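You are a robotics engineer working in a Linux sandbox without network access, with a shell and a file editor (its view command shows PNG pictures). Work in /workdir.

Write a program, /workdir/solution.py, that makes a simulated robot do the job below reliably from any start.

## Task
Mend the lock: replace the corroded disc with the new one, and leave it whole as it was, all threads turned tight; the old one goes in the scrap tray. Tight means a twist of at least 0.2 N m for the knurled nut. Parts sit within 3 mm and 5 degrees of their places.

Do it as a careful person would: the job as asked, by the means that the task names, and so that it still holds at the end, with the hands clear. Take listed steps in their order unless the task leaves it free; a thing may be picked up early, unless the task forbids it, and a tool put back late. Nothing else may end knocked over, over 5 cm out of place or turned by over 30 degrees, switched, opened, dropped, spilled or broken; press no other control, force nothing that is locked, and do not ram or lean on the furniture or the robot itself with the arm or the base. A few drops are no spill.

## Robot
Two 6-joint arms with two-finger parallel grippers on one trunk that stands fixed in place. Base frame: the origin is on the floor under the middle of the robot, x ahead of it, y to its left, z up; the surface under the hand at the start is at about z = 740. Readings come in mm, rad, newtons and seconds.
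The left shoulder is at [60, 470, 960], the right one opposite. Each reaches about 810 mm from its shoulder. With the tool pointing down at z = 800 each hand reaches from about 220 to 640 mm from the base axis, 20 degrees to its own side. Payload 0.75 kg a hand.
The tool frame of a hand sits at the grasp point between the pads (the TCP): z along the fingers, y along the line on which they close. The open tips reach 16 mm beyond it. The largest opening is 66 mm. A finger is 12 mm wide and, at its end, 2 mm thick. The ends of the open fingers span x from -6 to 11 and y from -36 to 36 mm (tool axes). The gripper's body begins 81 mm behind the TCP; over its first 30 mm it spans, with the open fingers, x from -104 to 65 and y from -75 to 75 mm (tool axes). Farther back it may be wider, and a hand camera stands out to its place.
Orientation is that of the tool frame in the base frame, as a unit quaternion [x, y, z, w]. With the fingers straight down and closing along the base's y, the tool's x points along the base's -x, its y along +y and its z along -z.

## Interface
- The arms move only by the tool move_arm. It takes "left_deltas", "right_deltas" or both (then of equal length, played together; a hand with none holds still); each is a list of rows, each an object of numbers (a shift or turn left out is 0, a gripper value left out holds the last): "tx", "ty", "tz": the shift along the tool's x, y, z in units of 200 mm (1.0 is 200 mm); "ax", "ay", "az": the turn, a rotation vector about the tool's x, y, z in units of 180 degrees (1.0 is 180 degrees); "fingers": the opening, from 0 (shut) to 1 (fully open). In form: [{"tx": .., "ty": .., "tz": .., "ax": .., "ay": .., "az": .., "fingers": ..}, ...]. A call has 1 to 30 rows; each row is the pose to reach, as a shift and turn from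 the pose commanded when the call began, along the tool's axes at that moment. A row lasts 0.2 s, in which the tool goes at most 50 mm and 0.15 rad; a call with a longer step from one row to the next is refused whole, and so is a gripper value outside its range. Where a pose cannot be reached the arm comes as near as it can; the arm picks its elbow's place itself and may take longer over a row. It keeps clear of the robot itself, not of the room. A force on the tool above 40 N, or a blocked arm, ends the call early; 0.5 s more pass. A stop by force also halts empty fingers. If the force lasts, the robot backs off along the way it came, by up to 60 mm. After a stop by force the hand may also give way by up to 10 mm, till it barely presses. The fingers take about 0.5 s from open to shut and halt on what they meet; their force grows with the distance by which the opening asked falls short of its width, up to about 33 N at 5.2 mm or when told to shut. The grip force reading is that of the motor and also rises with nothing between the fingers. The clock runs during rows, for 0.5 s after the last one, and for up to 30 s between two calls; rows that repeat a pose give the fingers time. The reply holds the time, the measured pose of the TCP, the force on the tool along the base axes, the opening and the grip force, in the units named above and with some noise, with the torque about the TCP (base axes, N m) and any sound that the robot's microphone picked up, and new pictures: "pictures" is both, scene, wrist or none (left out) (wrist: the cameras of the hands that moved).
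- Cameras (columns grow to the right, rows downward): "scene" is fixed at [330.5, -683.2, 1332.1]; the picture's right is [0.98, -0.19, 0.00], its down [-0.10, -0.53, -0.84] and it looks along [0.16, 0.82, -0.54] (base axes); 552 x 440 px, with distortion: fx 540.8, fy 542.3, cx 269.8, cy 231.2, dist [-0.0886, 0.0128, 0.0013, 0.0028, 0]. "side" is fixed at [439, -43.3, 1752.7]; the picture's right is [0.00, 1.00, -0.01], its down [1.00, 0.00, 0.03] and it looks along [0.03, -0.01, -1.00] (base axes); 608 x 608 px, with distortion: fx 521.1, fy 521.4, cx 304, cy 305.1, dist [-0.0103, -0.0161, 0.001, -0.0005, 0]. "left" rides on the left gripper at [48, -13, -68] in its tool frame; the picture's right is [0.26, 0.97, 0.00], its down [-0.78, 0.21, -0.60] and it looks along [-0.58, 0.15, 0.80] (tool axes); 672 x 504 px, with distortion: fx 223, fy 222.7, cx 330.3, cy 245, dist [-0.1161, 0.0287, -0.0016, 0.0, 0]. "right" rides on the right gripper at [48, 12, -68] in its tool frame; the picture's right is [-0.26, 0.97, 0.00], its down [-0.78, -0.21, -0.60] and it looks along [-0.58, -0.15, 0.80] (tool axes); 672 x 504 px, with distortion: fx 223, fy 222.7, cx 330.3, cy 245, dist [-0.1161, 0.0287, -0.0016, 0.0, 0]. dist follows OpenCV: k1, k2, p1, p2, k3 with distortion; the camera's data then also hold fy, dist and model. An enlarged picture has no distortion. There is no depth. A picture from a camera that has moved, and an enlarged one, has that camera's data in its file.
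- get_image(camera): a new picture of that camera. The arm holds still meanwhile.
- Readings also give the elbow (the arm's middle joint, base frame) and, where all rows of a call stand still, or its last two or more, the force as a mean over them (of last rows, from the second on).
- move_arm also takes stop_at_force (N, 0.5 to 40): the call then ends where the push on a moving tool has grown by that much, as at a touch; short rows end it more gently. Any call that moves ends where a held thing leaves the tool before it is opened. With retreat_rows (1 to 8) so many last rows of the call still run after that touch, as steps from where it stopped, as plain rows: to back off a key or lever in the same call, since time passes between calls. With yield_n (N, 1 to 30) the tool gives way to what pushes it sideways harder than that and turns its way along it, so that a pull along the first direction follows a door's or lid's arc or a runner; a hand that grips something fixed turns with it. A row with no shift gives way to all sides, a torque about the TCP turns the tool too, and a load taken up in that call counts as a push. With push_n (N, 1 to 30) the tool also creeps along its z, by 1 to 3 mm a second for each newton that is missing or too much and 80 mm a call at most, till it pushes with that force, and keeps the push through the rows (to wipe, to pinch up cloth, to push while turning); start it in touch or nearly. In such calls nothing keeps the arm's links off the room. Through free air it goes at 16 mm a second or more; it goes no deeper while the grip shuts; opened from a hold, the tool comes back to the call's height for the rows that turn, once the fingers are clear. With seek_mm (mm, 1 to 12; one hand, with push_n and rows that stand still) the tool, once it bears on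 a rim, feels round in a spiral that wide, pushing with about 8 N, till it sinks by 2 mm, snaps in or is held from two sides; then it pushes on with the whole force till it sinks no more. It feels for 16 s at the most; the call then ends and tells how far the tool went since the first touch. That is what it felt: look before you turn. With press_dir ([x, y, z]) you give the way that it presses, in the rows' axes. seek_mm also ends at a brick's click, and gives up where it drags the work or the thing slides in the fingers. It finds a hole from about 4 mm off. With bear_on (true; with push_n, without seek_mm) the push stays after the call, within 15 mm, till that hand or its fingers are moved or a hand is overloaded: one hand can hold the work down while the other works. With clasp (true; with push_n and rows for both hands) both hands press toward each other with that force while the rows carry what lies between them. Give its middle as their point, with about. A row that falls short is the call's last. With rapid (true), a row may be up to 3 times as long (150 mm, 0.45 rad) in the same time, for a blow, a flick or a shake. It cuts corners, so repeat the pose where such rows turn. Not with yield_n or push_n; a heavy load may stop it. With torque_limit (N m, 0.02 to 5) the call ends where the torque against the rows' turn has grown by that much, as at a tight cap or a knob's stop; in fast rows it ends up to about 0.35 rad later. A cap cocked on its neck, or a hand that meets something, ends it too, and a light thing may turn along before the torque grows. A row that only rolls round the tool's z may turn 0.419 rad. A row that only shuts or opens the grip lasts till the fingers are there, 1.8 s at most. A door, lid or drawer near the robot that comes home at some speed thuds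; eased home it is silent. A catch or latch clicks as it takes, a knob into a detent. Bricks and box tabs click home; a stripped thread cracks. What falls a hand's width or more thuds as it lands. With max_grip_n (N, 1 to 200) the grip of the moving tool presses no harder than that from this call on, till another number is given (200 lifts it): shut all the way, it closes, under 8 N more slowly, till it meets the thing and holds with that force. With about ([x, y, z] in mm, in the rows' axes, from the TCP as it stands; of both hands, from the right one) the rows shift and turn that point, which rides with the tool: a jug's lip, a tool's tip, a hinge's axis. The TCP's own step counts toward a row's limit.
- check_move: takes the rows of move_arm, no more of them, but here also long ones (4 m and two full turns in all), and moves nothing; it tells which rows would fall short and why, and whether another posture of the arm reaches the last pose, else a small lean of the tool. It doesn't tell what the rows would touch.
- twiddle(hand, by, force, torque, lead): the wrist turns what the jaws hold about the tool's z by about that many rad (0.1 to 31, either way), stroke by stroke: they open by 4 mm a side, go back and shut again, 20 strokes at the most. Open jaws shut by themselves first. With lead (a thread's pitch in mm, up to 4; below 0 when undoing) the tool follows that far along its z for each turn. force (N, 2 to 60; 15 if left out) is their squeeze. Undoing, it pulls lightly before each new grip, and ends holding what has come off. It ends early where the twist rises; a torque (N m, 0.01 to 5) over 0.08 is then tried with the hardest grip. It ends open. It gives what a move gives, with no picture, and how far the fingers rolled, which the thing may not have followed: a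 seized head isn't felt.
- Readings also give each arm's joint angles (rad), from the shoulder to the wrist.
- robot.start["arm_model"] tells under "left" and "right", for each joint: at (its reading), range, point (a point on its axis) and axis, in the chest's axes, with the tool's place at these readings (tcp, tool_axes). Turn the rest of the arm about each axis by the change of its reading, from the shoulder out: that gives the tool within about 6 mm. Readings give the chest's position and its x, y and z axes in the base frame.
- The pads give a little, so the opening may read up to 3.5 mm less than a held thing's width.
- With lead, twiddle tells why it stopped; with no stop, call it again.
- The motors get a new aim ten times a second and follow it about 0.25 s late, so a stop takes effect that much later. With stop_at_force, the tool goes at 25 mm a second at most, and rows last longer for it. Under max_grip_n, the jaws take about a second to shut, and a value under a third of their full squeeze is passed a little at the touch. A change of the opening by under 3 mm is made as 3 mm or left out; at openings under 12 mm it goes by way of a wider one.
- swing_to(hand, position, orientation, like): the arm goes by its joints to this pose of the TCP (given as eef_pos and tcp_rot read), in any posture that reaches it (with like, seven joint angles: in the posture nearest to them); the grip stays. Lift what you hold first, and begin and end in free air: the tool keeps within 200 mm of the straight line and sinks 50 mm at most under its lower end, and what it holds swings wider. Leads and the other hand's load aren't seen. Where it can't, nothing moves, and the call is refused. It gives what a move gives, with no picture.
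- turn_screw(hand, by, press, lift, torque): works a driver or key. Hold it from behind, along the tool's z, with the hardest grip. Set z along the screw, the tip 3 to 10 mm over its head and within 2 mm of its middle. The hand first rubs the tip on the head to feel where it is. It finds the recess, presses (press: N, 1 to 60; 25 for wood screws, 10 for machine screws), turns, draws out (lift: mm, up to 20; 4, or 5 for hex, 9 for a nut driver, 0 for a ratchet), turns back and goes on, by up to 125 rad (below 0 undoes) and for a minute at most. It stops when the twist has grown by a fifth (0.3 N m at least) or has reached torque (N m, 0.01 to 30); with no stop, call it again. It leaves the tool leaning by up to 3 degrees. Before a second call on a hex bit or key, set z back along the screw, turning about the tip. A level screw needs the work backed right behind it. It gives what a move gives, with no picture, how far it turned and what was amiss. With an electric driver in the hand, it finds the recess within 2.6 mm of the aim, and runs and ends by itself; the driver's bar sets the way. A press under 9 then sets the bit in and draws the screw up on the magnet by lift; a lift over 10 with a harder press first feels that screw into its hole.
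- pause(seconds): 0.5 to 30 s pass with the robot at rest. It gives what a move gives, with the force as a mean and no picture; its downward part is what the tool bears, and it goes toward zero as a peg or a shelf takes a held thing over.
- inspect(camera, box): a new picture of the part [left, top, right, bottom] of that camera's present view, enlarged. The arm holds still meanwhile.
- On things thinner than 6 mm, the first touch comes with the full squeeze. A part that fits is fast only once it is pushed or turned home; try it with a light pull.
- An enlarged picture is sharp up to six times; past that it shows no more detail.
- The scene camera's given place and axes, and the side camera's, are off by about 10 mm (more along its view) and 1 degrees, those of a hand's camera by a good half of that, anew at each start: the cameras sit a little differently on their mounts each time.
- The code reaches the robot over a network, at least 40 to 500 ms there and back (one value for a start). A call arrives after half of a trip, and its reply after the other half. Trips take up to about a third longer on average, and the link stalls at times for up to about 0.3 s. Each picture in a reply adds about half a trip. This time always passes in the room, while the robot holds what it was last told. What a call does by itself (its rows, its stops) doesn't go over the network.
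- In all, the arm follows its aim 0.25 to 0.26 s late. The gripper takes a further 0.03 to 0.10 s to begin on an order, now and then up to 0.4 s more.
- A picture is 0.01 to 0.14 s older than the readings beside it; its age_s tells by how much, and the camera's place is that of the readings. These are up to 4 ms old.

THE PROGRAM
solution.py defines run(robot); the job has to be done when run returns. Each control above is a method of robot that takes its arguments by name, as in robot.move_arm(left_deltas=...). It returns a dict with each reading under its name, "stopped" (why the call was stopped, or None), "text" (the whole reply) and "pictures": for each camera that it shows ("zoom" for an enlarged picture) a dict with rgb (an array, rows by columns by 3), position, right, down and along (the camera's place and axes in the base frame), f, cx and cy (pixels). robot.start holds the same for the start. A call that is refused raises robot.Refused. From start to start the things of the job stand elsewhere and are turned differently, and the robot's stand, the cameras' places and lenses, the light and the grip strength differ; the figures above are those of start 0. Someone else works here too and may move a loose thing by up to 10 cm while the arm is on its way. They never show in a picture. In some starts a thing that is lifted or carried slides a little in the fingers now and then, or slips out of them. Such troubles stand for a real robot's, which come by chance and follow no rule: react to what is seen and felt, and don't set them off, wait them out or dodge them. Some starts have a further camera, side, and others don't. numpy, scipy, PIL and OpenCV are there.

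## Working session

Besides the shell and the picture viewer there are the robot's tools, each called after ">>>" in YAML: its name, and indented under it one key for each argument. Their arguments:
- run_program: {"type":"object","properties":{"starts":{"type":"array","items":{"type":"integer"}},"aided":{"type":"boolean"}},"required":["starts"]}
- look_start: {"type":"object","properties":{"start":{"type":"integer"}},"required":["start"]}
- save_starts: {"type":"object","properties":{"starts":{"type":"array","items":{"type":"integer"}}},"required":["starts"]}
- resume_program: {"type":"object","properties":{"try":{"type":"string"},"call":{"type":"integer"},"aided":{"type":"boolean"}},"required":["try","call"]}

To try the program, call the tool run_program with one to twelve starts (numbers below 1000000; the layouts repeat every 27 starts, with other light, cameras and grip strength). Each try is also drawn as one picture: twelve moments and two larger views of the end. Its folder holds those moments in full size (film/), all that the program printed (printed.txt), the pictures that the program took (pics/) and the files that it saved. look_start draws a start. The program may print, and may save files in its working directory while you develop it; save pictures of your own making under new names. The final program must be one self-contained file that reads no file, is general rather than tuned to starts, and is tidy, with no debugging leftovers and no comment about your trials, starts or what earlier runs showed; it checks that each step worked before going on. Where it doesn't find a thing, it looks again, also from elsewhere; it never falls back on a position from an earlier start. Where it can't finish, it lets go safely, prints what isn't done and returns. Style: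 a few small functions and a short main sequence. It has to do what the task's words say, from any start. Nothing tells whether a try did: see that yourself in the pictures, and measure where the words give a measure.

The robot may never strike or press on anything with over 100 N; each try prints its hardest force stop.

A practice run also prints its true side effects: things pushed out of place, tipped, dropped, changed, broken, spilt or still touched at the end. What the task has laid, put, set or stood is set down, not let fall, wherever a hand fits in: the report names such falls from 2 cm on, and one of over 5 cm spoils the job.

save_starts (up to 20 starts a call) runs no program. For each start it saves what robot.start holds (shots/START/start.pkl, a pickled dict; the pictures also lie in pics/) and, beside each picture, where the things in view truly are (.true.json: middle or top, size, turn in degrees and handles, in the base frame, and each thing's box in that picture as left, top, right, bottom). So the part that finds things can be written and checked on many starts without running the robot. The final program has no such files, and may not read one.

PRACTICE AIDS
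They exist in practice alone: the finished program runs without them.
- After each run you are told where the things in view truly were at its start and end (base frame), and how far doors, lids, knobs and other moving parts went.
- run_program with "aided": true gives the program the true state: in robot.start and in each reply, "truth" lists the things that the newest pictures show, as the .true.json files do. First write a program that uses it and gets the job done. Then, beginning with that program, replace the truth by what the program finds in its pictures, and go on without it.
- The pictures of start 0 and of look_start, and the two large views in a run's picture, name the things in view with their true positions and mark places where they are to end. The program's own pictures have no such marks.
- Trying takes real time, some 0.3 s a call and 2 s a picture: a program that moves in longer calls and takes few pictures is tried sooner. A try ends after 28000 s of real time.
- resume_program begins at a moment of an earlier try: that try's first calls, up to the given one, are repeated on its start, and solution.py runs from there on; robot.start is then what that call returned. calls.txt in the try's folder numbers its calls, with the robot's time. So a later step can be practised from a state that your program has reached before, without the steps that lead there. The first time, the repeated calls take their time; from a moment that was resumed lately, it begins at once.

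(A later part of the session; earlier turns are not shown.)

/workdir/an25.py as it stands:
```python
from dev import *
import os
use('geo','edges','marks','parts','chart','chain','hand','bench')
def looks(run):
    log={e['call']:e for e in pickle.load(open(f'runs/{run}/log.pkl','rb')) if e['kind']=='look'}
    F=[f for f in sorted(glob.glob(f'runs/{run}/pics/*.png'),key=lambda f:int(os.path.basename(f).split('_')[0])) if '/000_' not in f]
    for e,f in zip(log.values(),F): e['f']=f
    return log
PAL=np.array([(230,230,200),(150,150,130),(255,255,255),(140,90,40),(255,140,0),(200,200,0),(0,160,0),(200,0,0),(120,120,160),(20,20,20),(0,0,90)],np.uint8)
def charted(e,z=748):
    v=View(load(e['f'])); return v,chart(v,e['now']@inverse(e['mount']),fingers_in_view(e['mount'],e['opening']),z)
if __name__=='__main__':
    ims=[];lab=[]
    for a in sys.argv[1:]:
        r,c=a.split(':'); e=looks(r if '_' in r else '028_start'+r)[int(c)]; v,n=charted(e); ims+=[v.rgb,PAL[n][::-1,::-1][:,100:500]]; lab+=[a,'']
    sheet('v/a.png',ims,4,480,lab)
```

View /workdir/runs/043_start551/film.png

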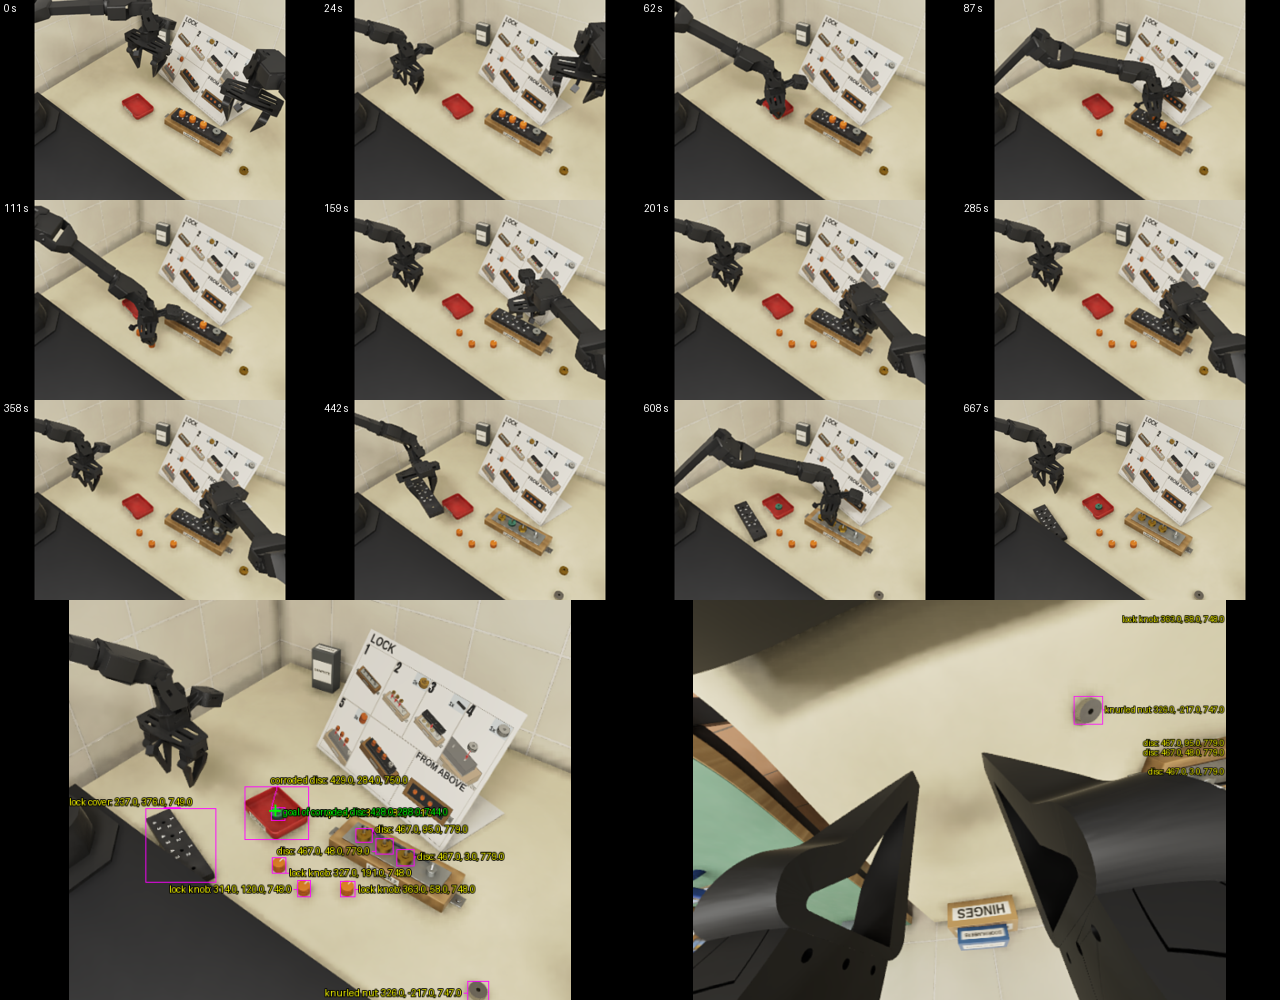

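```bash
cd /workdir; md5sum solution.py bak/final_043.py; wc -l solution.py; ls; ls runs | tail -20
```

```text
f6215edaaf04f2324a604c26de0889f3  solution.py
f6215edaaf04f2324a604c26de0889f3  bak/final_043.py
1818 solution.py
__pycache__
an1.py
an10.py
an11.py
an12.py
an13.py
an14.py
an15.py
an16.py
an17.py
an18.py
an19.py
an2.py
an20.py
an21.py
an22.py
an23.py
an24.py
an25.py
an26.py
an27.py
an28.py
an29.py
an3.py
an30.py
an31.py
an32.py
an33.py
an34.py
an35.py
an36.py
an37.py
an38.py
an39.py
an4.py
an40.py
an41.py
an42.py
an43.py
an44.py
an45.py
an46.py
an47.py
an48.py
an49.py
an5.py
an50.py
an51.py
an52.py
an53.py
an54.py
an55.py
an56.py
an57.py
an58.py
an59.py
an6.py
an60.py
an61.py
an62.py
an63.py
an64.py
an65.py
an7.py
an8.py
an9.py
bak
dev.py
ds.py
dv.sh
ed.py
final.py
kin.py
list2.py
list_starts.py
mk.sh
mm.py
mont.py
old
pics
plot.py
runs
shots
solution.py
src
start0
tr.py
v
var.txt
042_start437
042_start441
042_start444
042_start449
042_start451
042_start452
042_start453
042_start458
043_start540
043_start541
043_start542
043_start543
043_start544
043_start545
043_start546
043_start547
043_start548
043_start549
043_start550
043_start551
```

```bash
cd /workdir; cat src/job.py
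```

```text
TIGHT, PITCH = 0.48, 1.0
# Half the roll of the hand in a stroke; a stroke takes the nut from one of its flats to another.
HALF_STROKES = (1.19, 0.8, 0.4)
# Shifts (mm, mm, rad) by which a part is tried on its pin again where it has caught on the tip.
DITHERS = [(0, 0, 0)] * 3 + [(1.2 * np.cos(a), 1.2 * np.sin(a), 0.008 * np.sin(2.5 * a)) for a in np.arange(6) * 2.4]


def close_on(hand, part):
    hand.grip(0)
    if not part.kind.width - 5.5 < hand.opening < part.kind.width + 1.5:
        part.fallen = True
        raise Trouble(f"the fingers did not close on the {part.kind.name}")
    hand.part, hand.load = part, inverse(hand.now) @ part.place
    hand.load[1, 3] = 0


def let_go(hand, rise=22):
    opening, hand.part = hand.part.kind.opening, None
    hand.grip(opening)
    hand.move(raised(hand.now, rise + 8), pace=8, free=False)
    hand.move(raised(hand.now, -6), pace=8)


def lift(bench, hand):
    """Lifts what the hand has taken straight up, and sees that it has come along."""
    hand.move(raised(hand.now, 32), pace=5, free=False)
    bench.rise(hand)
    hand.part.fitted = False
    hand.see_load()


def set_down(hand, place):
    part, goal = hand.part, place @ inverse(hand.load)
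    hand.move(raised(goal, 18 if part.fallen else 7), pace=12)
    hand.lower(raised(goal, -14))
    lies = hand.now @ hand.load
    part.place = upright((*lies[:2, 3], place[2, 3]), yaw_of(lies))
    SAY('set down', part.kind.name, gap(place, lies)[:3], hand.force)  # DEV
    let_go(hand)


def park(bench, hand):
    """Sets what the hand holds down on the table, where that is seen to be bare."""
    for _ in range(4):
        place = bench.parking_place(hand)
        bench.travel(hand, place @ inverse(hand.load))
        near = covered(placed([hand.part.kind.proper.bulk(15)], place))
        taken = near & (cv2.medianBlur(votes([bench.chart(hand)], *BARE), 5) < 0)
        if taken.sum() < 12:
            return set_down(hand, place)
        SAY('TAKEN', taken.sum())  # DEV
        bench.bare &= ~taken
    raise Trouble(f"there is no bare place for the {hand.part.kind.name}")


def table_grasp(bench, part):
    """The hand and the grasp for a loose part, and whether they are as wanted or merely get hold of it."""
    obstacles, options = bench.obstacles(part), []
    yaws = np.arange(0, 360, 15) if part.kind.righted and not part.kind.oblong else [0]
    for yaw, (hand, grasp) in itertools.product(yaws, bench.wanted(part)):
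        place = part.place @ upright((0, 0, 0), np.radians(yaw))
        options.append((bench.effort(hand, place @ grasp, part.kind.opening, obstacles), place, hand, grasp))
    effort, place, hand, grasp = min(options, key=lambda option: option[0])
    if effort < 8:
        part.place = place
        return hand, grasp, True
    headings = part.kind.headings + tuple(range(-180, 180, 6)) * (not part.kind.oblong)
    return *bench.best_grasp(part.kind, part.place, bench.hands, headings, obstacles), False


def lies_between(bench, hand, part, grasp):
    """Whether a long part lies in the open fingers as meant; they would close on it anywhere along its length."""
    found = bench.examine(hand, part, part.place, 16, 0.5, part.fallen)
    return found and np.linalg.norm(gap(hand.now, part.place @ grasp)[:2]) < 10


def land_on(bench, hand, part, grasp):
    """Brings the open fingers down round a loose part, measuring it on the way. Tells whether they got there."""
    bench.travel(hand, part.place @ grasp, part.kind.opening)
    for height, reach in ((60, 16), (28, 8), (28, 8), (28, 8)):
        hand.move(part.place @ raised(grasp, height))
        askew, least = part.fallen and part is bench.cover, 0.45 if part.kind.righted else 0.55
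        if not any(bench.examine(hand, part, part.place, *way, askew) for way in ((reach, least), (2.2 * reach, 0.65))):
            bench.search(part)
            return False
        part.place = raised(part.place, max(bench.table - 6 - part.place[2, 3], 0))
        goal = part.place @ grasp
        off = gap(hand.now, part.place @ raised(grasp, height))
        if abs(off[5]) > 0.2 or clearance(goal, part.kind.opening, bench.obstacles(part)) < -4:
            return False
        if height < 30 and np.linalg.norm(off[:2]) < 3.5:
            hand.move(part.place @ raised(grasp, 1), pace=7)
            hand.lower(goal)
            SAY('landed', gap(goal, hand.now)[:3])  # DEV
            if np.linalg.norm(gap(hand.now, goal)[:3]) < 4:
                return part is not bench.cover or lies_between(bench, hand, part, grasp)
    return False


def pick_up(bench, part):
    """Takes a loose part, following it where it has moved. Returns the hand, and the grasp if that is as wanted."""
    if part.fallen:
        bench.search(part)
    for _ in range(6):
        hand, grasp, wanted = table_grasp(bench, part)
        if land_on(bench, hand, part, grasp):
            close_on(hand, part)
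            lift(bench, hand)
            return hand, grasp if wanted else None
    raise Trouble(f"the {part.kind.name} can't be taken")


def fetch(bench, part):
    """Gets a loose part into the hand that puts it on; rights it or sets it down anew where that is needed."""
    for _ in range(8):
        hand, grasp = pick_up(bench, part)
        kind = part.kind
        if grasp is not None and kind.righted is None:
            part.fallen = False
            return hand
        if grasp is not None:
            tumbled = pose(UP * kind.size[2] / 2, turn([0, TUMBLE, 0])) @ pose(-UP * kind.righted.size[2] / 2)
            part.kind, hand.load = kind.righted, inverse(grasp) @ tumbled
        park(bench, hand)
    raise Trouble(f"the {part.kind.name} can't be taken the right way")


def come_over(bench, hand, part, goal, opening=None):
    """Takes the hand to above this pose at a part's seat, and gets its bearings from the lock.

    From over the nut too little of the lock shows, so there the hand first looks from over the nearest spindle.
    """
    if part is bench.nut:
        seat = bench.seat(bench.knobs[-1])
        come_over(bench, hand, bench.knobs[-1], seat @ bench.best_grasp(KNOB, seat, [hand])[1], opening)
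    bench.travel(hand, goal, opening)
    if part is not bench.nut:
        bench.sight(hand, part, rough=True)


def go_by_nut(bench, hand, seen):
    """Takes the nut, whose place on its stud is known, as the hand's landmark."""
    bench.nut.place = bench.on_pin(bench.nut)
    hand.correct(pose(gap(seen, bench.nut.place)[:3]) @ hand.now, hand.read)


def on_seat(bench, hand, part):
    """Looks at a part on its pin from close above. Returns how far it is from its place, or None if it is not there."""
    if part is not bench.nut:
        bench.sight(hand, part)
    place = bench.on_pin(part)
    part.place = place @ upright((0, 0, 0), gap(place, part.place)[5])
    found, off = bench.examine(hand, part, part.place, 7), gap(place, part.place)
    if not found or np.linalg.norm(off[:2]) > (7 if part is bench.nut else 4):
        return None
    if part is bench.nut:
        go_by_nut(bench, hand, part.place)
    return off


def grip_on_lock(bench, part):
    """Takes hold of a part on its pin. Returns the hand, or None where the part is not there."""
    hand, grasp = bench.fitting(part)
    goal = bench.on_pin(part) @ grasp
    come_over(bench, hand, part, goal, part.kind.opening)
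    hand.move(raised(goal, 24), pace=12)
    if on_seat(bench, hand, part) is None:
        part.fitted, part.fallen = False, True
        return None
    goal = raised(goal, max(0, gap(bench.on_pin(part), part.place)[2]))
    for attempt in range(3):
        if attempt:
            hand.move(raised(goal, 24), pace=8, free=False)
        hand.move(raised(goal, 1), pace=7)
        (on_seat if part is bench.nut else Bench.sight)(bench, hand, part)
        if np.linalg.norm(gap(hand.now, goal)[:2]) < 2.2 and hand.now[2, 3] > goal[2, 3] - 3:
            break
    hand.lower(goal)
    SAY('landed', gap(goal, hand.now)[:3])  # DEV
    part.error, part.fallen = hand.error, False
    close_on(hand, part)
    return hand


def off_seat(bench, hand):
    """How far the held part is from its seat, as seen. The cover hides the lock, so there the joints tell."""
    if hand.part.kind is not COVER:
        bench.sight(hand, hand.part)
    if not hand.see_load():
        raise Trouble(f"the {hand.part.kind.name} does not lie in the fingers as it should")
    off = gap(bench.seat(hand.part), hand.now @ hand.load)
    SAY('off seat', off[:3], np.degrees(off[3:]), hand.force, TRUTH(hand))  # DEV
    return off


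def nut_pose(bench, roll):
    return bench.on_pin(bench.nut) @ upright((0, 0, 0), roll) @ bench.fitting(bench.nut)[1]


def strokes(bench, hand, way):
    """Sets the open fingers round the nut again and again, and gives the pose to turn it to."""
    for half in HALF_STROKES:
        if np.isfinite([hand.strain(nut_pose(bench, roll)) for roll in (-half, half)]).all():
            break
    else:
        raise Trouble("the hand can't turn the nut")
    aside = np.zeros(3)
    while True:
        hand.grip(NUT.opening)
        hand.move(nut_pose(bench, -way * half), spin=0.22, rapid=True)
        bench.nut.lift += way * half / np.pi * PITCH
        end = pose(aside) @ nut_pose(bench, way * half)
        yield raised(end, -0.7)
        aside = np.clip(aside + 0.5 * gap(end, hand.now)[:3], -5, 5)
        SAY('stroke', round(bench.nut.lift, 1), gap(end, hand.now)[:3], aside, hand.opening, hand.torque[2], TRUTH(hand))  # DEV


def spin(hand, end, force=200):
    hand.grip(0, force)
    hand.move(end, spin=0.2, rapid=True, free=False)


def unscrew(bench, hand):
    """Undoes the nut till it comes along with the hand."""
    nut = bench.nut
    for _ in range(6):
        for end in strokes(bench, hand, 1):
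            spin(hand, end)
            if nut.lift > NUT.rest + 0.2:
                break
        hand.grip(NUT.opening)
        hand.move(nut_pose(bench, -0.5), spin=0.22, rapid=True)
        spin(hand, raised(nut_pose(bench, 0), -0.7))
        hand.load = inverse(hand.now) @ bench.on_pin(nut)
        if hand.see_load():
            go_by_nut(bench, hand, hand.now @ hand.load)
        nut.lift = NUT.rest
        if not hand.tug():
            return
        nut.lift -= 0.5
    raise Trouble("the nut does not come off")


def tighten(hand, end):
    """Turns the nut on with the hardest grip, a little at a time. Tells whether it has become tight."""
    hand.grip(0)
    twists = [0.0] * 10
    for aim in hand.aims_along(hand.course([end], 5, 0.045)):
        hand.send([aim])
        twists.append(hand.torque[2])
        SAY('tighten', hand.torque[2], round((hand.aim - hand.joints)[5] * 1e3), hand.opening, TRUTH(hand))  # DEV
        if (twists[-1] > TIGHT and twists[-2] > 0.15) or np.mean(twists[-10:]) > 0.65 * TIGHT:
            hand.send([np.r_[hand.aim[:5], hand.joints[5]]])
            return True
    return False


def screw_down(bench, hand):
    """Runs the nut down its thread with a light grip, and the last of the way slowly, till it is tight."""
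    for end in strokes(bench, hand, -1):
        if bench.nut.lift > 0.15:
            spin(hand, end, 8)
        elif tighten(hand, end):
            bench.nut.lift = 0.0
            return
        elif bench.nut.lift < -2.5:
            bench.nut.lift = 0.0
            raise Trouble("the nut does not run down tight")


def press(hand, most):
    """Presses the held part down harder and harder, up to this force, and eases off. Tells whether it snapped in."""
    easy = hand.aim
    for _ in range(most // 2):
        hand.push_down(4)
        SAY('press', hand.force, 'snap' in hand.text)  # DEV
        snapped = "snap" in hand.text
        if snapped or hand.force[2] > most:
            break
    hand.send(np.linspace(hand.aim, easy, 4)[1:])
    return snapped


def carrying(bench, hand, height, shift):
    """The hand's pose with the held part this high over its seat, and shifted (mm, mm, rad)."""
    return bench.seat(hand.part) @ upright((*shift[:2], height), shift[2]) @ inverse(hand.load)


def hover(bench, hand, shift):
    """Measures where the held part is, and brings it to just over the tip of its pin."""
    catch = hand.part.kind.catch
    for _ in range(3):
        hand.move(carrying(bench, hand, catch + 26, shift), pace=8, free=False)
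        hand.move(carrying(bench, hand, catch + 16, shift), pace=8)
        if np.linalg.norm(off_seat(bench, hand)[3:5]) < np.radians(1.2):
            break
    hand.move(carrying(bench, hand, catch + 3, shift), pace=4)
    SAY('hover', gap(carrying(bench, hand, catch + 3, shift), hand.now)[:3], hand.force, TRUTH(hand))  # DEV


def slide_on(bench, hand):
    """Lowers the held part over its pin as far as it goes easily. Tells whether it has snapped home already."""
    part, kind, aside, snapped = hand.part, hand.part.kind, np.zeros(3), False
    for shift in DITHERS:
        hover(bench, hand, aside + shift)
        hand.lower(carrying(bench, hand, kind.rest - 5, aside))
        off = off_seat(bench, hand)
        if kind.rest + 2.5 <= off[2] < kind.catch - 0.3 and np.linalg.norm(off[:2]) < 1.8:
            snapped = press(hand, 12)
            hand.lower(carrying(bench, hand, kind.rest - 5, aside))
            off = off_seat(bench, hand)
        if off[2] < kind.rest + 2.5:
            part.fitted, part.place = True, hand.now @ hand.load
            return snapped
        aside[:2] = np.clip(aside[:2] - 0.4 * (off[:2] @ bench.lock[:2, :2] - shift[:2]), -1.5, 1.5)
    raise Trouble(f"the {kind.name} does not go on its pin")


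def start_thread(bench, hand):
    """Feels the held nut onto its stud and turns it a little, till a tug shows that the thread has caught."""
    nut = bench.nut
    for _ in range(5):
        come_over(bench, hand, nut, bench.seat(nut) @ inverse(hand.load))
        hover(bench, hand, np.zeros(3))
        hand.seek()
        lies = hand.now @ hand.load
        off = gap(bench.seat(nut), lies)
        SAY('sought', off[:3], hand.force, TRUTH(hand))  # DEV
        if np.linalg.norm(off[:2]) < 8:
            hand.move(lies @ upright(-UP, -0.8) @ inverse(hand.load), spin=0.12, free=False)
        nut.fitted = hand.tug()
        hand.aim = hand.easy_aim(hand.joints)
        if nut.fitted:
            nut.lift, nut.place = NUT.rest - 0.8 / (2 * np.pi) * PITCH, bench.on_pin(nut)
            return
    raise Trouble("the nut does not catch its thread")


def take_off(bench, part):
    """Gets a part off the lock, or from where it has fallen. Returns the hand that holds it."""
    hand = grip_on_lock(bench, part) if part.fitted else None
    if hand is None:
        return fetch(bench, part)
    if part.kind is NUT:
        unscrew(bench, hand)
    lift(bench, hand)
    return hand


def set_aside(bench, part):
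    if part.fitted or part.fallen:
        park(bench, take_off(bench, part))


def put_on(bench, part):
    """Puts a disc, the cover or a knob on the lock, presses a knob home, and sees that the part sits as it should."""
    if part.fitted:
        set_aside(bench, part)
    hand = fetch(bench, part)
    goal = bench.seat(part) @ inverse(hand.load)
    if part is bench.cover:
        bench.travel(hand, goal)
        hand.error = part.error
    else:
        come_over(bench, hand, part, goal)
    home = slide_on(bench, hand) or part.kind is not KNOB or press(hand, 30)
    let_go(hand)
    off = on_seat(bench, hand, part)
    SAY('CHECK', part.kind.name, off is not None, *([] if off is None else [off[:3], np.degrees(off[5]).round(1)]), home)  # DEV
    if off is None or off[2] > (2 if home else 0.6) or abs(off[5]) > np.radians(3.5):
        raise Trouble(f"the {part.kind.name} does not sit right")


def screw_on(bench):
    """Starts the nut on its stud, turns it tight, and sees that it is down on the cover."""
    nut = bench.nut
    if not nut.fitted:
        hand = fetch(bench, nut)
        start_thread(bench, hand)
        let_go(hand)
    hand = grip_on_lock(bench, nut)
    if hand is None:
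        raise Trouble("the nut is not on its stud")
    screw_down(bench, hand)
    let_go(hand)
    off = on_seat(bench, hand, nut)
    SAY('CHECK', 'nut', off is not None, *([] if off is None else [off[:3], 0]), True)  # DEV
    if off is None or off[2] > 2.5:
        set_aside(bench, nut)
        raise Trouble("the nut does not come down on the cover")


def tell_discs(bench):
    """Tells the corroded disc from the sound ones: it is green."""
    middle = bench.discs[1]
    hand, grasp = bench.fitting(middle)
    bench.travel(hand, raised(bench.seat(middle) @ grasp, 80), DISC.opening)
    bench.sight(hand, middle, rough=True)
    view = hand.look(carried(bench.seat(middle), block(25, 70, 0, 12)))
    greens = []
    for part in bench.discs:
        points = carried(inverse(hand.eye) @ bench.seat(part), drum((11, 9)))
        clear = ~hidden(points, hand.fingers())
        colours = view.sample(view.pixels(points)[None])[0, clear]
        greens.append(np.median(np.log(colours[:, 1] / colours[:, 0])) if clear.sum() > 8 else -1)
    SAY('greens', np.array(greens))  # DEV
    if max(greens) < np.median(greens) + 0.15:
        raise Trouble("none of the discs looks corroded")
    bench.old_disc = bench.discs[np.argmax(greens)]
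    bench.old_disc.kind, bench.old_disc.fitting, bench.new_disc.offset = OLD_DISC, None, bench.old_disc.offset


def scrap(bench):
    """Lays the corroded disc in the middle of the tray."""
    part, tray = bench.old_disc, bench.tray
    hand = take_off(bench, part)
    for _ in range(5):
        places = [raised(tray.place, TRAY_FLOOR) @ upright((0, 0, 0), yaw) for yaw in np.radians(np.arange(0, 360, 10))]
        obstacles = bench.obstacles(tray)
        efforts = [bench.effort(hand, place @ inverse(hand.load), DISC.opening, obstacles) for place in places]
        if np.isinf(min(efforts)):
            raise Trouble(f"the {hand.side} hand does not reach the tray")
        place = places[np.argmin(efforts)]
        bench.travel(hand, raised(place @ inverse(hand.load), 120))
        if not bench.pick_out(tray, [bench.chart(hand)], 0.3):
            bench.search(tray)
        elif np.linalg.norm(gap(place, tray.place)[:2]) < 20:
            break
    else:
        raise Trouble("the tray does not stay in view")
    place[:2, 3] = tray.place[:2, 3]
    set_down(hand, place)
    bench.rise(hand)
    if not bench.pick_out(part, [bench.chart(hand)], 0.6, ["red"]) or np.linalg.norm(gap(place, part.place)[:2]) > 40:
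        raise Trouble("the corroded disc is not in the tray")


def recover(bench):
    """After a step has gone wrong: leaves every part on the lock or the table, and the hands empty and clear."""
    for hand in bench.hands:
        part = hand.part
        if part is not None:
            if not hand.holding:
                lies = hand.now @ hand.load
                part.kind, part.fallen = part.kind.proper, True
                part.fitted = part is not bench.cover and np.linalg.norm(gap(bench.seat(part), lies)[:2]) < 12
                part.place = upright((*lies[:2, 3], bench.table + part.fitted * part.offset[2]), yaw_of(lies))
            if part.fitted or not hand.holding:
                hand.part = None
        if hand is bench.busy or hand.adrift:
            if hand.part is None:
                hand.grip(max(hand.opening + 8, DISC.opening))
            bench.fly(hand, raised(bench.aloft(hand.now), 20 * hand.adrift), pace=10, free=False)
            if hand.adrift:
                hand.swing(hand.easy_aim(hand.joints))
            if hand.part is not None:
                park(bench, hand)


def persist(bench, step, *things):
    """Tries a step several times. Returns None once it has worked, or else what went wrong last."""
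    trouble, patience = None, 6
    while patience > 0:
        try:
            if trouble is not None:
                recover(bench)
            step(bench, *things)
            return None
        except (Trouble, ValueError, cv2.error) as error:
            trouble, patience = error, patience - (3 if isinstance(error, Lost) else 1)
            SAY('TROUBLE', error, '' if isinstance(error, Trouble) else 'CRASH ' + __import__('traceback').format_exc())  # DEV
    return trouble


def leave(bench):
    recover(bench)
    for hand in bench.hands:
        bench.rest(hand)


def run(robot):
    bench = Bench(robot)
    steps = [("ready the hands", Bench.wake), ("find the lock, the tray and the new disc", Bench.survey),
             *[(f"take off knob {k + 1}", set_aside, knob) for k, knob in enumerate(bench.knobs)],
             ("take off the nut", set_aside, bench.nut), ("take off the cover", set_aside, bench.cover),
             ("find the corroded disc", tell_discs), ("lay the corroded disc in the tray", scrap),
             ("put on the new disc", put_on, bench.new_disc), ("put on the cover", put_on, bench.cover),
             ("screw the nut tight", screw_on),
             *[(f"press on knob {k + 1}", put_on, knob) for k, knob in enumerate(bench.knobs)]]
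    for count, (_, step, *things) in enumerate(steps):
        if STEP(bench, count, steps): continue  # DEV
        trouble = persist(bench, step, *things)
        if trouble is not None:
            print(f"Gave up: {trouble}. Not done: " + "; ".join(name for name, *_ in steps[count:]) + ".")
            break
    else:
        print("The lock is mended.")
    trouble = persist(bench, leave)
    if trouble is not None:
        print(f"Not done: take the hands away ({trouble}).")
```

```bash
cd /workdir; cat src/bench.py
```

```text
TABLE_GUESS = 740.0
# The hands cross the table this high over it and no farther out than the lane, behind which the leaflet stands.
CRUISE, LANE = 96.0, 470.0
PLINTH = Solid([(x, y, z) for x in (-200, 196) for y in (-650, 650) for z in (700, 860)])
# Places of the left hand (fingertips, heading, lean); those of the right one mirror them.
HOME, HANDOVER = (310, 240, 740), (310, 30, 740)
RESTS = (((290, 390, 880), 0.0, 0.0), ((260, 260, 900), -0.6, 0.0), ((330, 470, 900), 0.3, 0.0))
LOOKOUTS = (((430, 130, 1030), -0.3, 0.2), ((330, 210, 1030), -0.3, 0.0))
MORE_LOOKOUTS = (((480, 330, 1030), 0.0, 0.25), ((360, 50, 1030), -0.5, 0.1), ((300, 420, 1030), 0.0, 0.0))
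LEANS = np.r_[-0.4:-0.05:0.1, 0.1:0.81:0.05]
# A toppled part is taken with one of these headings and leans, and set down with the hand tipped by TUMBLE.
TUMBLING, TUMBLE = ((0.0, -0.66), (np.pi, 0.84)), 1.5


def station(hand, place, heading, lean):
    side = 1 if hand.side == "left" else -1
    return leaning(np.multiply(place, (1, side, 1)), side * heading, lean)


class Thing:
    """A loose thing, or a part of the lock with its seat there."""

    def __init__(self, kind, *offset):
        self.kind, self.offset = kind, np.array(offset, float)
        self.place = self.fitting = None
        self.error = None               # that of the hand which took it off the lock
        self.fitted = bool(offset)      # it is on its pin
        self.fallen = False             # it may lie any way
        self.lift = 0.0                 # how far it is unscrewed


class Bench:
    """What is known of the table, the lock and the hands, and the ways to find it out."""

    def __init__(self, robot):
        self.hands = [Hand(robot, side) for side in ("left", "right")]
        self.knobs = [Thing(KNOB, 0, y, KNOB_SEAT) for y in SPINDLES]
        self.discs = [Thing(DISC, 0, y, DISC_SEAT) for y in SPINDLES]
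        self.nut, self.cover = Thing(NUT, 0, STUD, NUT_SEAT), Thing(COVER, 0, 0, COVER_SEAT)
        self.new_disc, self.tray = Thing(NEW_DISC), Thing(TRAY)
        self.old_disc = self.lock = self.bare = self.busy = None
        self.table, self.backdrop = TABLE_GUESS, []

    def things(self):
        return [*self.knobs, *self.discs, self.nut, self.cover, self.new_disc, self.tray]

    def at_rest(self, but=None):
        held = [but] + [hand.part for hand in self.hands]
        return [thing for thing in self.things() if thing.place is not None and thing not in held]

    def seat(self, part):
        return self.lock @ pose(part.offset)

    def on_pin(self, part):
        return raised(self.seat(part), np.clip(part.lift, 0, NUT.rest))

    def lock_solids(self, but=None):
        """The lock as it shows now."""
        shut = self.cover.fitted and but is not self.cover
        solids = [WOOD, SHUT, LID] if shut else [WOOD, PLATE, FENCE]
        for y in SPINDLES:
            solids += placed(PIN, pose((0, y, 0)))
        for part in [*self.knobs, self.nut] if shut else [*self.discs, self.new_disc]:
            if part.fitted and part is not but:
                solids += placed(part.kind.body[:3], pose(part.offset + UP * np.clip(part.lift, 0, NUT.rest)))
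        return solids

    def obstacles(self, but=None):
        """Plain solids round all that stands on the table, in the room's frame."""
        things = [placed([thing.kind.bulk()], thing.place)[0] for thing in self.at_rest(but)]
        return [PLINTH] + placed(LOCK_BULK, self.lock) + things

    def relief(self):
        """For each cell: the height at which a loose thing would lie there."""
        heights = np.full(CELLS.shape[:2], self.table)
        for solid in placed([WOOD, SHUT if self.cover.fitted else PLATE], self.lock):
            heights[covered([solid])] = solid.top
        return heights

    def aloft(self, goal):
        """A pose raised to the height for travel, which is greater with the cover, as that may hang askew."""
        height = CRUISE + 35 * any(hand.part is self.cover for hand in self.hands)
        return raised(goal, max(0.0, self.table + height - goal[2, 3]))

    def fly(self, hand, *goals, **options):
        """Goes through free air: straight where the arm's range allows, or else by the joints and higher up."""
        try:
            hand.move(*goals, **options)
        except OutOfRange:
            for goal in (hand.now, goals[-1]):
                hand.swing(hand.easy_aim(hand.joints_for(raised(self.aloft(goal), 50), hand.chain.rest, 80)))
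            if options.get("opening"):
                hand.grip(options["opening"])

    def rise(self, hand):
        if hand.now[2, 3] < self.aloft(hand.now)[2, 3] - 8:
            self.fly(hand, self.aloft(hand.now), pace=15, free=False)

    def travel(self, hand, goal, opening=None):
        """Takes the hand, high over all things, to above this pose; the other hand makes way."""
        if self.busy not in (None, hand):
            self.rest(self.busy)
        self.busy = hand
        self.rise(hand)
        leaving, arriving = ([end] + [pose((LANE - end[0, 3], 0, 0)) @ end] * int(end[0, 3] > LANE + 20)
                             for end in (hand.now, self.aloft(goal)))
        start, end = leaving[-1], arriving[-1]
        roll = hand.twist(end) - hand.twist(start) + yaw_of(hand.swivel(start).T @ hand.swivel(end))
        halfway = [pose((start[:3, 3] + end[:3, 3]) / 2, turn(UP * roll / 2) @ start[:3, :3])] * int(abs(roll) > 2)
        way = leaving[1:] + halfway + arriving[::-1]
        self.fly(hand, *way, opening=opening, pace=25 if hand.part else 35, spin=0.12)
        hand.swing(hand.aim)

    def rest(self, hand):
        self.travel(hand, station(hand, *RESTS[0]))
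        self.busy = None

    def wake(self):
        """Brings the hands to rest and has each camera find its fingers."""
        for hand in self.hands:
            for rest in RESTS:
                hand.swing(hand.easy_aim(hand.joints_for(station(hand, *rest), hand.joints)))
                if hand.find_fingers():
                    break
            else:
                raise Trouble(f"the {hand.side} camera does not see its fingers")

    def lock_in_view(self, hand, view):
        """The hand's pose in the frame of the whole lock, or None where that does not show."""
        best, found = 0.7, None
        for guess in list(knob_rows(view, hand.eye, hand.fingers(), self.table)):
            close = hand.look(carried(guess, block(60, 160, 0, 68)))
            seen, share = fit(close, inverse(hand.eye) @ guess, matcher(close, self.lock_solids(), hand.fingers()),
                              [20] * 3 + [0.08] * 3, (20, 14, 10, 6, 4, 3), (0, 0, 50))
            SAY('lock in view', hand.side, round(share, 2))  # DEV
            if share > best:
                best, found = share, inverse(seen) @ hand.mount
        return found

    def look_round(self):
        """Pictures of the table from both hands; and, of each hand that sees the lock, its pose as read and as seen."""
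        pictures, sightings = [], {}
        for hand in self.hands:
            for count, lookout in enumerate(LOOKOUTS + MORE_LOOKOUTS):
                if count >= len(LOOKOUTS) and hand in sightings:
                    break
                self.travel(hand, station(hand, *lookout))
                pictures.append((hand, hand.read, hand.look()))
                found = None if hand in sightings else self.lock_in_view(hand, pictures[-1][2])
                if found is not None:
                    sightings[hand] = (hand.read, found)
        return pictures, sightings

    def survey(self):
        """Finds the lock, the bare table, the tray and the new disc."""
        pictures, sightings = self.look_round()
        if not sightings:
            raise Trouble("the lock is not to be seen")
        probes = [(0, -60, 0), (0, 0, 0), (0, 60, 0)]
        self.lock = levelled(*(np.vstack([carried(pair[k], probes) for pair in sightings.values()]) for k in (1, 0)))
        self.table = self.lock[2, 3]
        for hand, (read, found) in sightings.items():
            hand.correct(self.lock @ found, read)
        charts = [chart(view, hand.truly(read) @ inverse(hand.mount), hand.fingers(), self.relief() + 8)
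                  for hand, read, view in pictures if hand in sightings]
        self.bare = cv2.medianBlur(votes(charts, *BARE), 5) > 0
        for part in self.things():
            if part.fitted:
                part.place = self.seat(part)
            elif not self.pick_out(part, charts, 0.5):
                self.search(part)
        self.backdrop = backdrop(charts, self.obstacles(), self.table)
        SAY('backdrop', [(s.corners.min(0)[:2], s.corners.max(0)[1].round()) for s in self.backdrop])  # DEV
        SAY('lock', self.lock[:3, 3], np.degrees(yaw_of(self.lock)), 'disc', self.new_disc.place[:3, 3], 'tray', self.tray.place[:3, 3])  # DEV

    def chart(self, hand):
        view, lock = hand.look(), [WOOD, SHUT if self.cover.fitted else PLATE]
        return chart(view, hand.eye, hand.in_the_way() + [(lock, inverse(hand.eye) @ self.lock)], self.relief() + 8)

    def candidates(self, thing, charts, least, ground, weight):
        """The places where these charts seem to show a thing, the likeliest first."""
        kind, last, heights = thing.kind.proper, thing.place, self.relief()
        merits, yaws = np.swapaxes([likeness(names, kind, ground, weight) for names in charts], 0, 1)
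        handicap = np.zeros(CELLS.shape[:2]) if last is None else distances(last) / 1000
        for other in self.at_rest(thing):
            handicap += 9 * (distances(other.place) < 18) * (other.kind.colours == kind.colours)
        for _ in range(5):
            best = np.unravel_index((merits - handicap).argmax(), merits.shape)
            SAY('candidate', kind.name, round(merits[best], 2), CELLS[best[1:]], 'was', None if last is None else last[:2, 3])  # DEV
            if merits[best] < least:
                return
            yaw = 0.0 if last is None else yaw_of(last)
            yaw += kind.oblong * wrapped(2 * (yaws[best] - yaw)) / 2
            place = upright((*CELLS[best[1:]], heights[best[1:]]), yaw)
            yield place
            handicap += 9 * covered(placed([kind.bulk(10)], place))

    def pick_out(self, thing, charts, least, ground=BARE):
        """Goes by the colours alone to find a thing on these charts; tells whether it is there."""
        place = next(self.candidates(thing, charts, least, ground, 0.3), None)
        if place is not None:
            thing.place = place
        return place is not None

    def lookouts(self, near):
        """Hands and their poses from which to look for a thing: over this place, then all over the table."""
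        hands = sorted(self.hands, key=lambda hand: np.linalg.norm(hand.shoulder - near))
        way = (np.maximum(near, (300, -np.inf, 0)) - hands[0].shoulder)[:2]
        over = hands[0].shoulder[:2] + unit(way) * np.clip(np.linalg.norm(way), 260, 470)
        yield hands[0], leaning((*over, self.table + 240), np.arctan2(way[1], way[0]), 0)
        for lookouts, hand in itertools.product((LOOKOUTS, MORE_LOOKOUTS), hands):
            for lookout in lookouts:
                yield hand, station(hand, *lookout)

    def search(self, thing):
        """Looks for a thing from one lookout after another, and closely at whatever might be it."""
        best = doubtful = 0.6
        for hand, lookout in self.lookouts((self.lock if thing.place is None else thing.place)[:3, 3]):
            self.travel(hand, lookout)
            charts = [self.chart(hand)]
            if thing is self.tray:
                if self.pick_out(thing, charts, 0.5):
                    return
                continue
            for place in self.candidates(thing, charts, 0.3, BARE + ("black", "wood"), 0.6):
                best = max(best, self.examine(hand, thing, place, 14, best, thing.fallen))
                if best > 0.7:
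                    return
        if best == doubtful:
            thing.fallen = True
            raise Lost(f"the {thing.kind.name} is not to be seen")

    def sight(self, hand, part, rough=False):
        """Corrects the hand's idea of where it is, from a picture of the lock round this part's seat."""
        pivot = (0, part.offset[1], 60)
        view = hand.look(np.vstack([carried(self.lock @ pose(pivot), block(45, 60, -30, 8)),
                                    carried(hand.now, block(18, 18, -8))]))
        solids, others = self.lock_solids(hand.part), hand.in_the_way()
        near = [WOOD_BULK] + solids[1:] + [BARE_STUD] * (hand.part is self.nut)
        match = matcher(view, near, others, 50 if SHUT in solids else None)
        start = inverse(hand.eye) @ self.lock
        for reach in (0, 12, 24)[rough:]:
            shifts = lattice((reach, reach, 0.7 * reach), max(1.5, reach / 10))
            seen, _ = best_shift(view, start, outline(solids, start, others), shifts, 4)
            leeway = [10 if reach else 1] * 3 + [0.06 if rough else 0.002] * 3
            seen, share = fit(view, seen, match, leeway, (14, 10, 6, 4, 3)[reach == 0:], pivot)
            NOTE_SIGHT(self, hand, view, seen, share, match, reach)  # DEV
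            if share > (0.5 if reach else 0.45):
                return hand.correct(self.lock @ inverse(seen) @ hand.mount, hand.read)
        raise Trouble("the lock does not look as it should")

    def examine(self, hand, part, place, reach, least=0.55, any_way=False):
        """Measures how a part lies at this place. Returns the share of its outline that shows, or 0 if too small."""
        half = np.minimum(part.kind.proper.size[:2], 45 if part.fitted else np.inf) + reach + 5
        view = hand.look(carried(place, block(*half, 0, 30 if any_way else part.kind.size[2])))
        others = hand.fingers() + [(self.lock_solids(part), inverse(hand.eye) @ self.lock)] * (part is not self.cover)
        start = inverse(hand.eye) @ place
        kind, seen, share = recognise(view, start, part.kind, others, reach, not part.fitted, any_way)
        NOTE_PART(hand, part, kind, place, view, seen, share, others)  # DEV
        if share < least:
            return 0.0
        found, middle = hand.eye @ seen, UP * kind.size[2] / 2
        askew = kind is COVER and found[2, 2] < 0.98
        part.kind, part.place = kind, found if askew else upright(carried(found, middle) - middle, yaw_of(found))
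        return share

    def effort(self, hand, goal, opening, obstacles):
        """How awkward and how cramped a pose of the hand is; infinite where it won't do."""
        strain = hand.strain(self.aloft(goal))
        strain = strain if np.isinf(strain) else max(strain, hand.strain(goal))
        if np.isinf(strain) or not obstacles:
            return strain
        room = clearance(goal, opening, obstacles)
        strain += (max(0, 40 - clearance(goal, opening, self.backdrop)) / 10) ** 2
        return strain + (max(0, 20 - room) / 7) ** 2 + max(0, 5 - room) ** 2 / 3 if room > -1 else np.inf

    def best_grasp(self, kind, place, hands, headings=(), obstacles=(), rolls=()):
        """The hand, and its pose on a thing, with which that is easiest to take and to turn by these angles."""
        options = []
        for hand, heading, lean in itertools.product(hands, headings or kind.headings, LEANS):
            grasp = leaning((0, 0, kind.hold), np.radians(heading), lean)
            effort = self.effort(hand, place @ grasp, kind.opening, obstacles) + (lean / 0.3) ** 2 + (lean < 0)
            effort += 4 * (heading not in kind.headings)
            effort += sum(hand.strain(place @ upright((0, 0, 0), roll) @ grasp) / 4 for roll in rolls)
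            options.append((effort, hand, grasp))
        effort, hand, grasp = min(options, key=lambda option: option[0])
        SAY('grasp', kind.name, hand.side, round(effort, 1), np.degrees(yaw_of(-place @ grasp)).round(), np.arccos(-grasp[2, 2]).round(2))  # DEV
        if np.isinf(effort):
            raise Trouble(f"no hand gets at the {kind.name}")
        return hand, grasp

    def fitting(self, part):
        """The hand and the grasp with which a part comes off the lock and goes to where it belongs."""
        if part.fitting is None:
            hands, rolls = self.hands, (-0.9, 0.9) if part is self.nut else ()
            if part is self.old_disc:
                hands = [min(hands, key=lambda hand: np.linalg.norm(hand.shoulder - self.tray.place[:3, 3]))]
            part.fitting = self.best_grasp(part.kind.proper, self.seat(part), hands, part.kind.on_lock, rolls=rolls)
        return part.fitting

    def wanted(self, part):
        """The hands and grasps that get a loose part on: a quarter turn nearer upright, or to where it belongs."""
        if part.kind.righted is None:
            return [self.fitting(part)]
        middle = UP * part.kind.size[2] / 2
        return [(hand, leaning(middle, *way) @ pose((0, 0, 3))) for hand in self.hands for way in TUMBLING]

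    def best_place(self, kind, uses, near):
        """The roomiest place near by where a thing suits one hand and grasp out of each of these lists, or None."""
        obstacles = self.obstacles()
        free = (self.bare & ~covered(obstacles + self.backdrop)).astype(np.uint8)
        room = cv2.distanceTransform(free, cv2.DIST_L2, 5) * CELL - kind.proper.size[0]
        spine = np.outer(np.linspace(-1, 1, 7), (0, kind.proper.size[1] - kind.proper.size[0], 0))
        costs = distances(near) / 60 + (np.maximum(50 - room, 0) / 12) ** 2 + 99 * (room < 22)
        if kind is COVER and self.new_disc.place[1, 3] < 0:
            costs += 4 * (distances(pose(HANDOVER)) < 150)
        best = (np.inf, None)
        for cell in sorted(map(tuple, np.argwhere(costs[::6, ::6] < 99) * 6), key=costs.__getitem__):
            if costs[cell] > best[0]:
                break
            for yaw in yaw_of(self.lock) + np.radians(np.arange(0, 360, 20)):
                place = upright((*CELLS[cell], self.table), yaw)
                under = ((carried(place, spine)[:, :2] - CELLS[0, 0]) / CELL).astype(int)
                least = room[tuple(np.clip(under, 0, np.array(room.shape) - 1).T)].min()
                cost = costs[cell] + (max(40 - least, 0) / 12) ** 2 if least >= 22 else np.inf
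                for ways in uses:
                    if cost < best[0]:
                        efforts = [self.effort(hand, place @ grasp, kind.opening, obstacles) for hand, grasp in ways]
                        cost += min(efforts) / 2
                best = min(best, (cost, place), key=lambda option: option[0])
        SAY('park', kind.name, round(best[0], 1), best[1] is not None and (best[1][:3, 3], np.degrees(yaw_of(best[1])).round()))  # DEV
        return best[1]

    def parking_place(self, hand):
        """A bare place for what the hand holds, from which it can be taken as wanted if there is one."""
        held, later = [(hand, inverse(hand.load))], self.wanted(hand.part)
        home = station(later[0][0] if len(later) == 1 else hand, HOME, 0, 0)
        for uses in ([held, later], [held]):
            place = self.best_place(hand.part.kind, uses, home)
            if place is not None:
                return place
        raise Trouble(f"there is no room for the {hand.part.kind.name}")
```

```bash
cd /workdir; ls runs/043_start551 runs/043_start551/film; cat runs/043_start551/printed.txt; cat an60.py an62.py mk.sh
```

```text
runs/043_start551:
calls.txt
film
film.png
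pics
printed.txt
solution.py

runs/043_start551/film:
00_0s.png
01_24s.png
02_62s.png
03_87s.png
04_111s.png
05_159s.png
06_201s.png
07_285s.png
08_358s.png
09_442s.png
10_608s.png
11_667s.png
Gave up: no hand gets at the cover. Not done: put on the cover; screw the nut tight; press on knob 1; press on knob 2; press on knob 3.
from an25 import *
from an59 import wedge
class Fake:
    def __init__(s,start): s.start=start
def bench_at(run,step):
    b=Bench(Fake(pickle.load(open(f'runs/{run}/start.pkl','rb')))); s=pickle.load(open(f'runs/{run}/states.pkl','rb'))[step]; T=b.things()
    K={k.name:k for k in (DISC,NEW_DISC,OLD_DISC,KNOB,NUT,COVER,TRAY)}
    b.lock,b.table,b.bare=s['lock'],s['table'],s['bare'][-len(CELLS):]; b.old_disc=None if s['old'] is None else T[s['old']]
    for t,d in zip(T,s['things']):
        t.__dict__.update(d); t.kind=K[d['kind']]; t.fitting=d['fitting'] and (b.hands[d['fitting'][0]],d['fitting'][1])
    for h,d in zip(b.hands,s['hands']): h.__dict__.update(d)
    return b,s
def survey_charts(run):
    b,s=bench_at(run,2); L=looks(run); C=[]
    for c,e in L.items():
        if c<=s['calls'] and 'zoom' not in e['f']:
            h=b.hands[e['side']=='right']
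            C.append(chart(View(load(e['f'])),h.truly(e['read'])@inverse(h.mount),fingers_in_view(h.mount,66),b.relief()+8))
    t=[t for e in L.values() for t in (e['truth'] or []) if 'leaflet' in t['name']]
    return C,t[0] if t else None,b.table
if __name__=='__main__':
    D={}
    for r in [r[5:] for p in ('033','036','037','040','041') for r in sorted(glob.glob(f'runs/{p}_*'))]:
        try: C,t,z=survey_charts(r); D[r]=(np.array(C,np.int8),t,z)
        except Exception as e: print(r,repr(e))
    pickle.dump(D,open('/tmp/charts.pkl','wb'))
    ims=[];lab=[]
    for r,(C,t,z) in list(D.items())[-36:]:
        im=np.zeros(CELLS.shape[:2]+(3,),np.uint8); im[votes(C,*BARE)>0]=(120,120,60); im[votes(C,'paper')>0]=255; im[(C==UNSEEN).all(0)]=(0,0,90)
        if t: cv2.polylines(im,[cv2.convexHull(((wedge(t).corners[:,:2]-CELLS[0,0])[:,::-1]/CELL).astype(np.int32))],True,(255,0,0),1)
        ims.append(im[::-1,::-1].copy()); lab.append(r[9:])
    sheet('v/a.png',ims,4,480,lab)
from an60 import *
import time
SAY=lambda *a:None
import an25; an25.SAY=SAY
from multiprocessing import Pool
D=pickle.load(open('/tmp/charts.pkl','rb'))
def one(r):
    C,t,z=D[r]; b,s=bench_at(r,2); B=backdrop(C,b.obstacles(),z); W=wedge(t)
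    b,s=bench_at(r,6); out=[r[9:],int(r[9:])%27]
    old=[(h.side,g.round(2).tolist()) for p in (*b.knobs,b.nut,b.cover,*b.discs) for p.fitting in [None] for h,g in [b.fitting(p)]]
    b.backdrop=B
    new=[(h.side,g.round(2).tolist()) for p in (*b.knobs,b.nut,b.cover,*b.discs) for p.fitting in [None] for h,g in [b.fitting(p)]]
    out+=['fit changed',[k for k in range(8) if old[k]!=new[k]]]
    h,g=b.fitting(b.cover); h.part,h.load=b.cover,inverse(g); b.cover.fitted=False; t0=time.time()
    P=b.parking_place(h); out+=['cover',P[:2,3].round(),round(np.degrees(yaw_of(P))),'clear',round(W.distance(carried(P,block(27,104,0)+block(27,50,0)))),round(clearance(P@g,66,[W])),'eff',round(b.effort(h,P@g,66,b.obstacles()),1),round(time.time()-t0,1)]
    b.cover.place=P; h.part=None; d=b.new_disc; d.offset=b.discs[1].offset; obst=b.obstacles(d); wh,wg=b.fitting(d)
    if b.effort(wh,d.place@wg,38,obst)>=8:
        h,g=b.best_grasp(d.kind,d.place,b.hands,d.kind.headings+tuple(range(-180,180,6)),obst); h.part,h.load=d,inverse(g)
        Q=b.parking_place(h); out+=['disc',h.side[0],'clear',round(clearance(d.place@g,38,[W])),'to',Q[:2,3].round(),'eff',round(b.effort(h,Q@g,38,b.obstacles()),1),round(b.effort(wh,Q@wg,38,b.obstacles()),1)]
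    return out
if __name__=='__main__':
    R={}
    for r in D:
        if 6 in pickle.load(open(f'runs/{r}/states.pkl','rb')): R[int(r[9:])%27]=r
    for o in Pool(2).map(one,[R[k] for k in sorted(R)]): print(*o)
#!/bin/bash
# dev build; extra arguments are lines appended
cd /workdir/src; cat geo.py edges.py marks.py parts.py chart.py chain.py hand.py bench.py job.py dev2.py > ../solution.py
for l in "$@"; do echo "$l" >> ../solution.py; done
python3 -m pyflakes ../solution.py 2>/dev/null | grep -v redefinition; python3 -m py_compile ../solution.py
```

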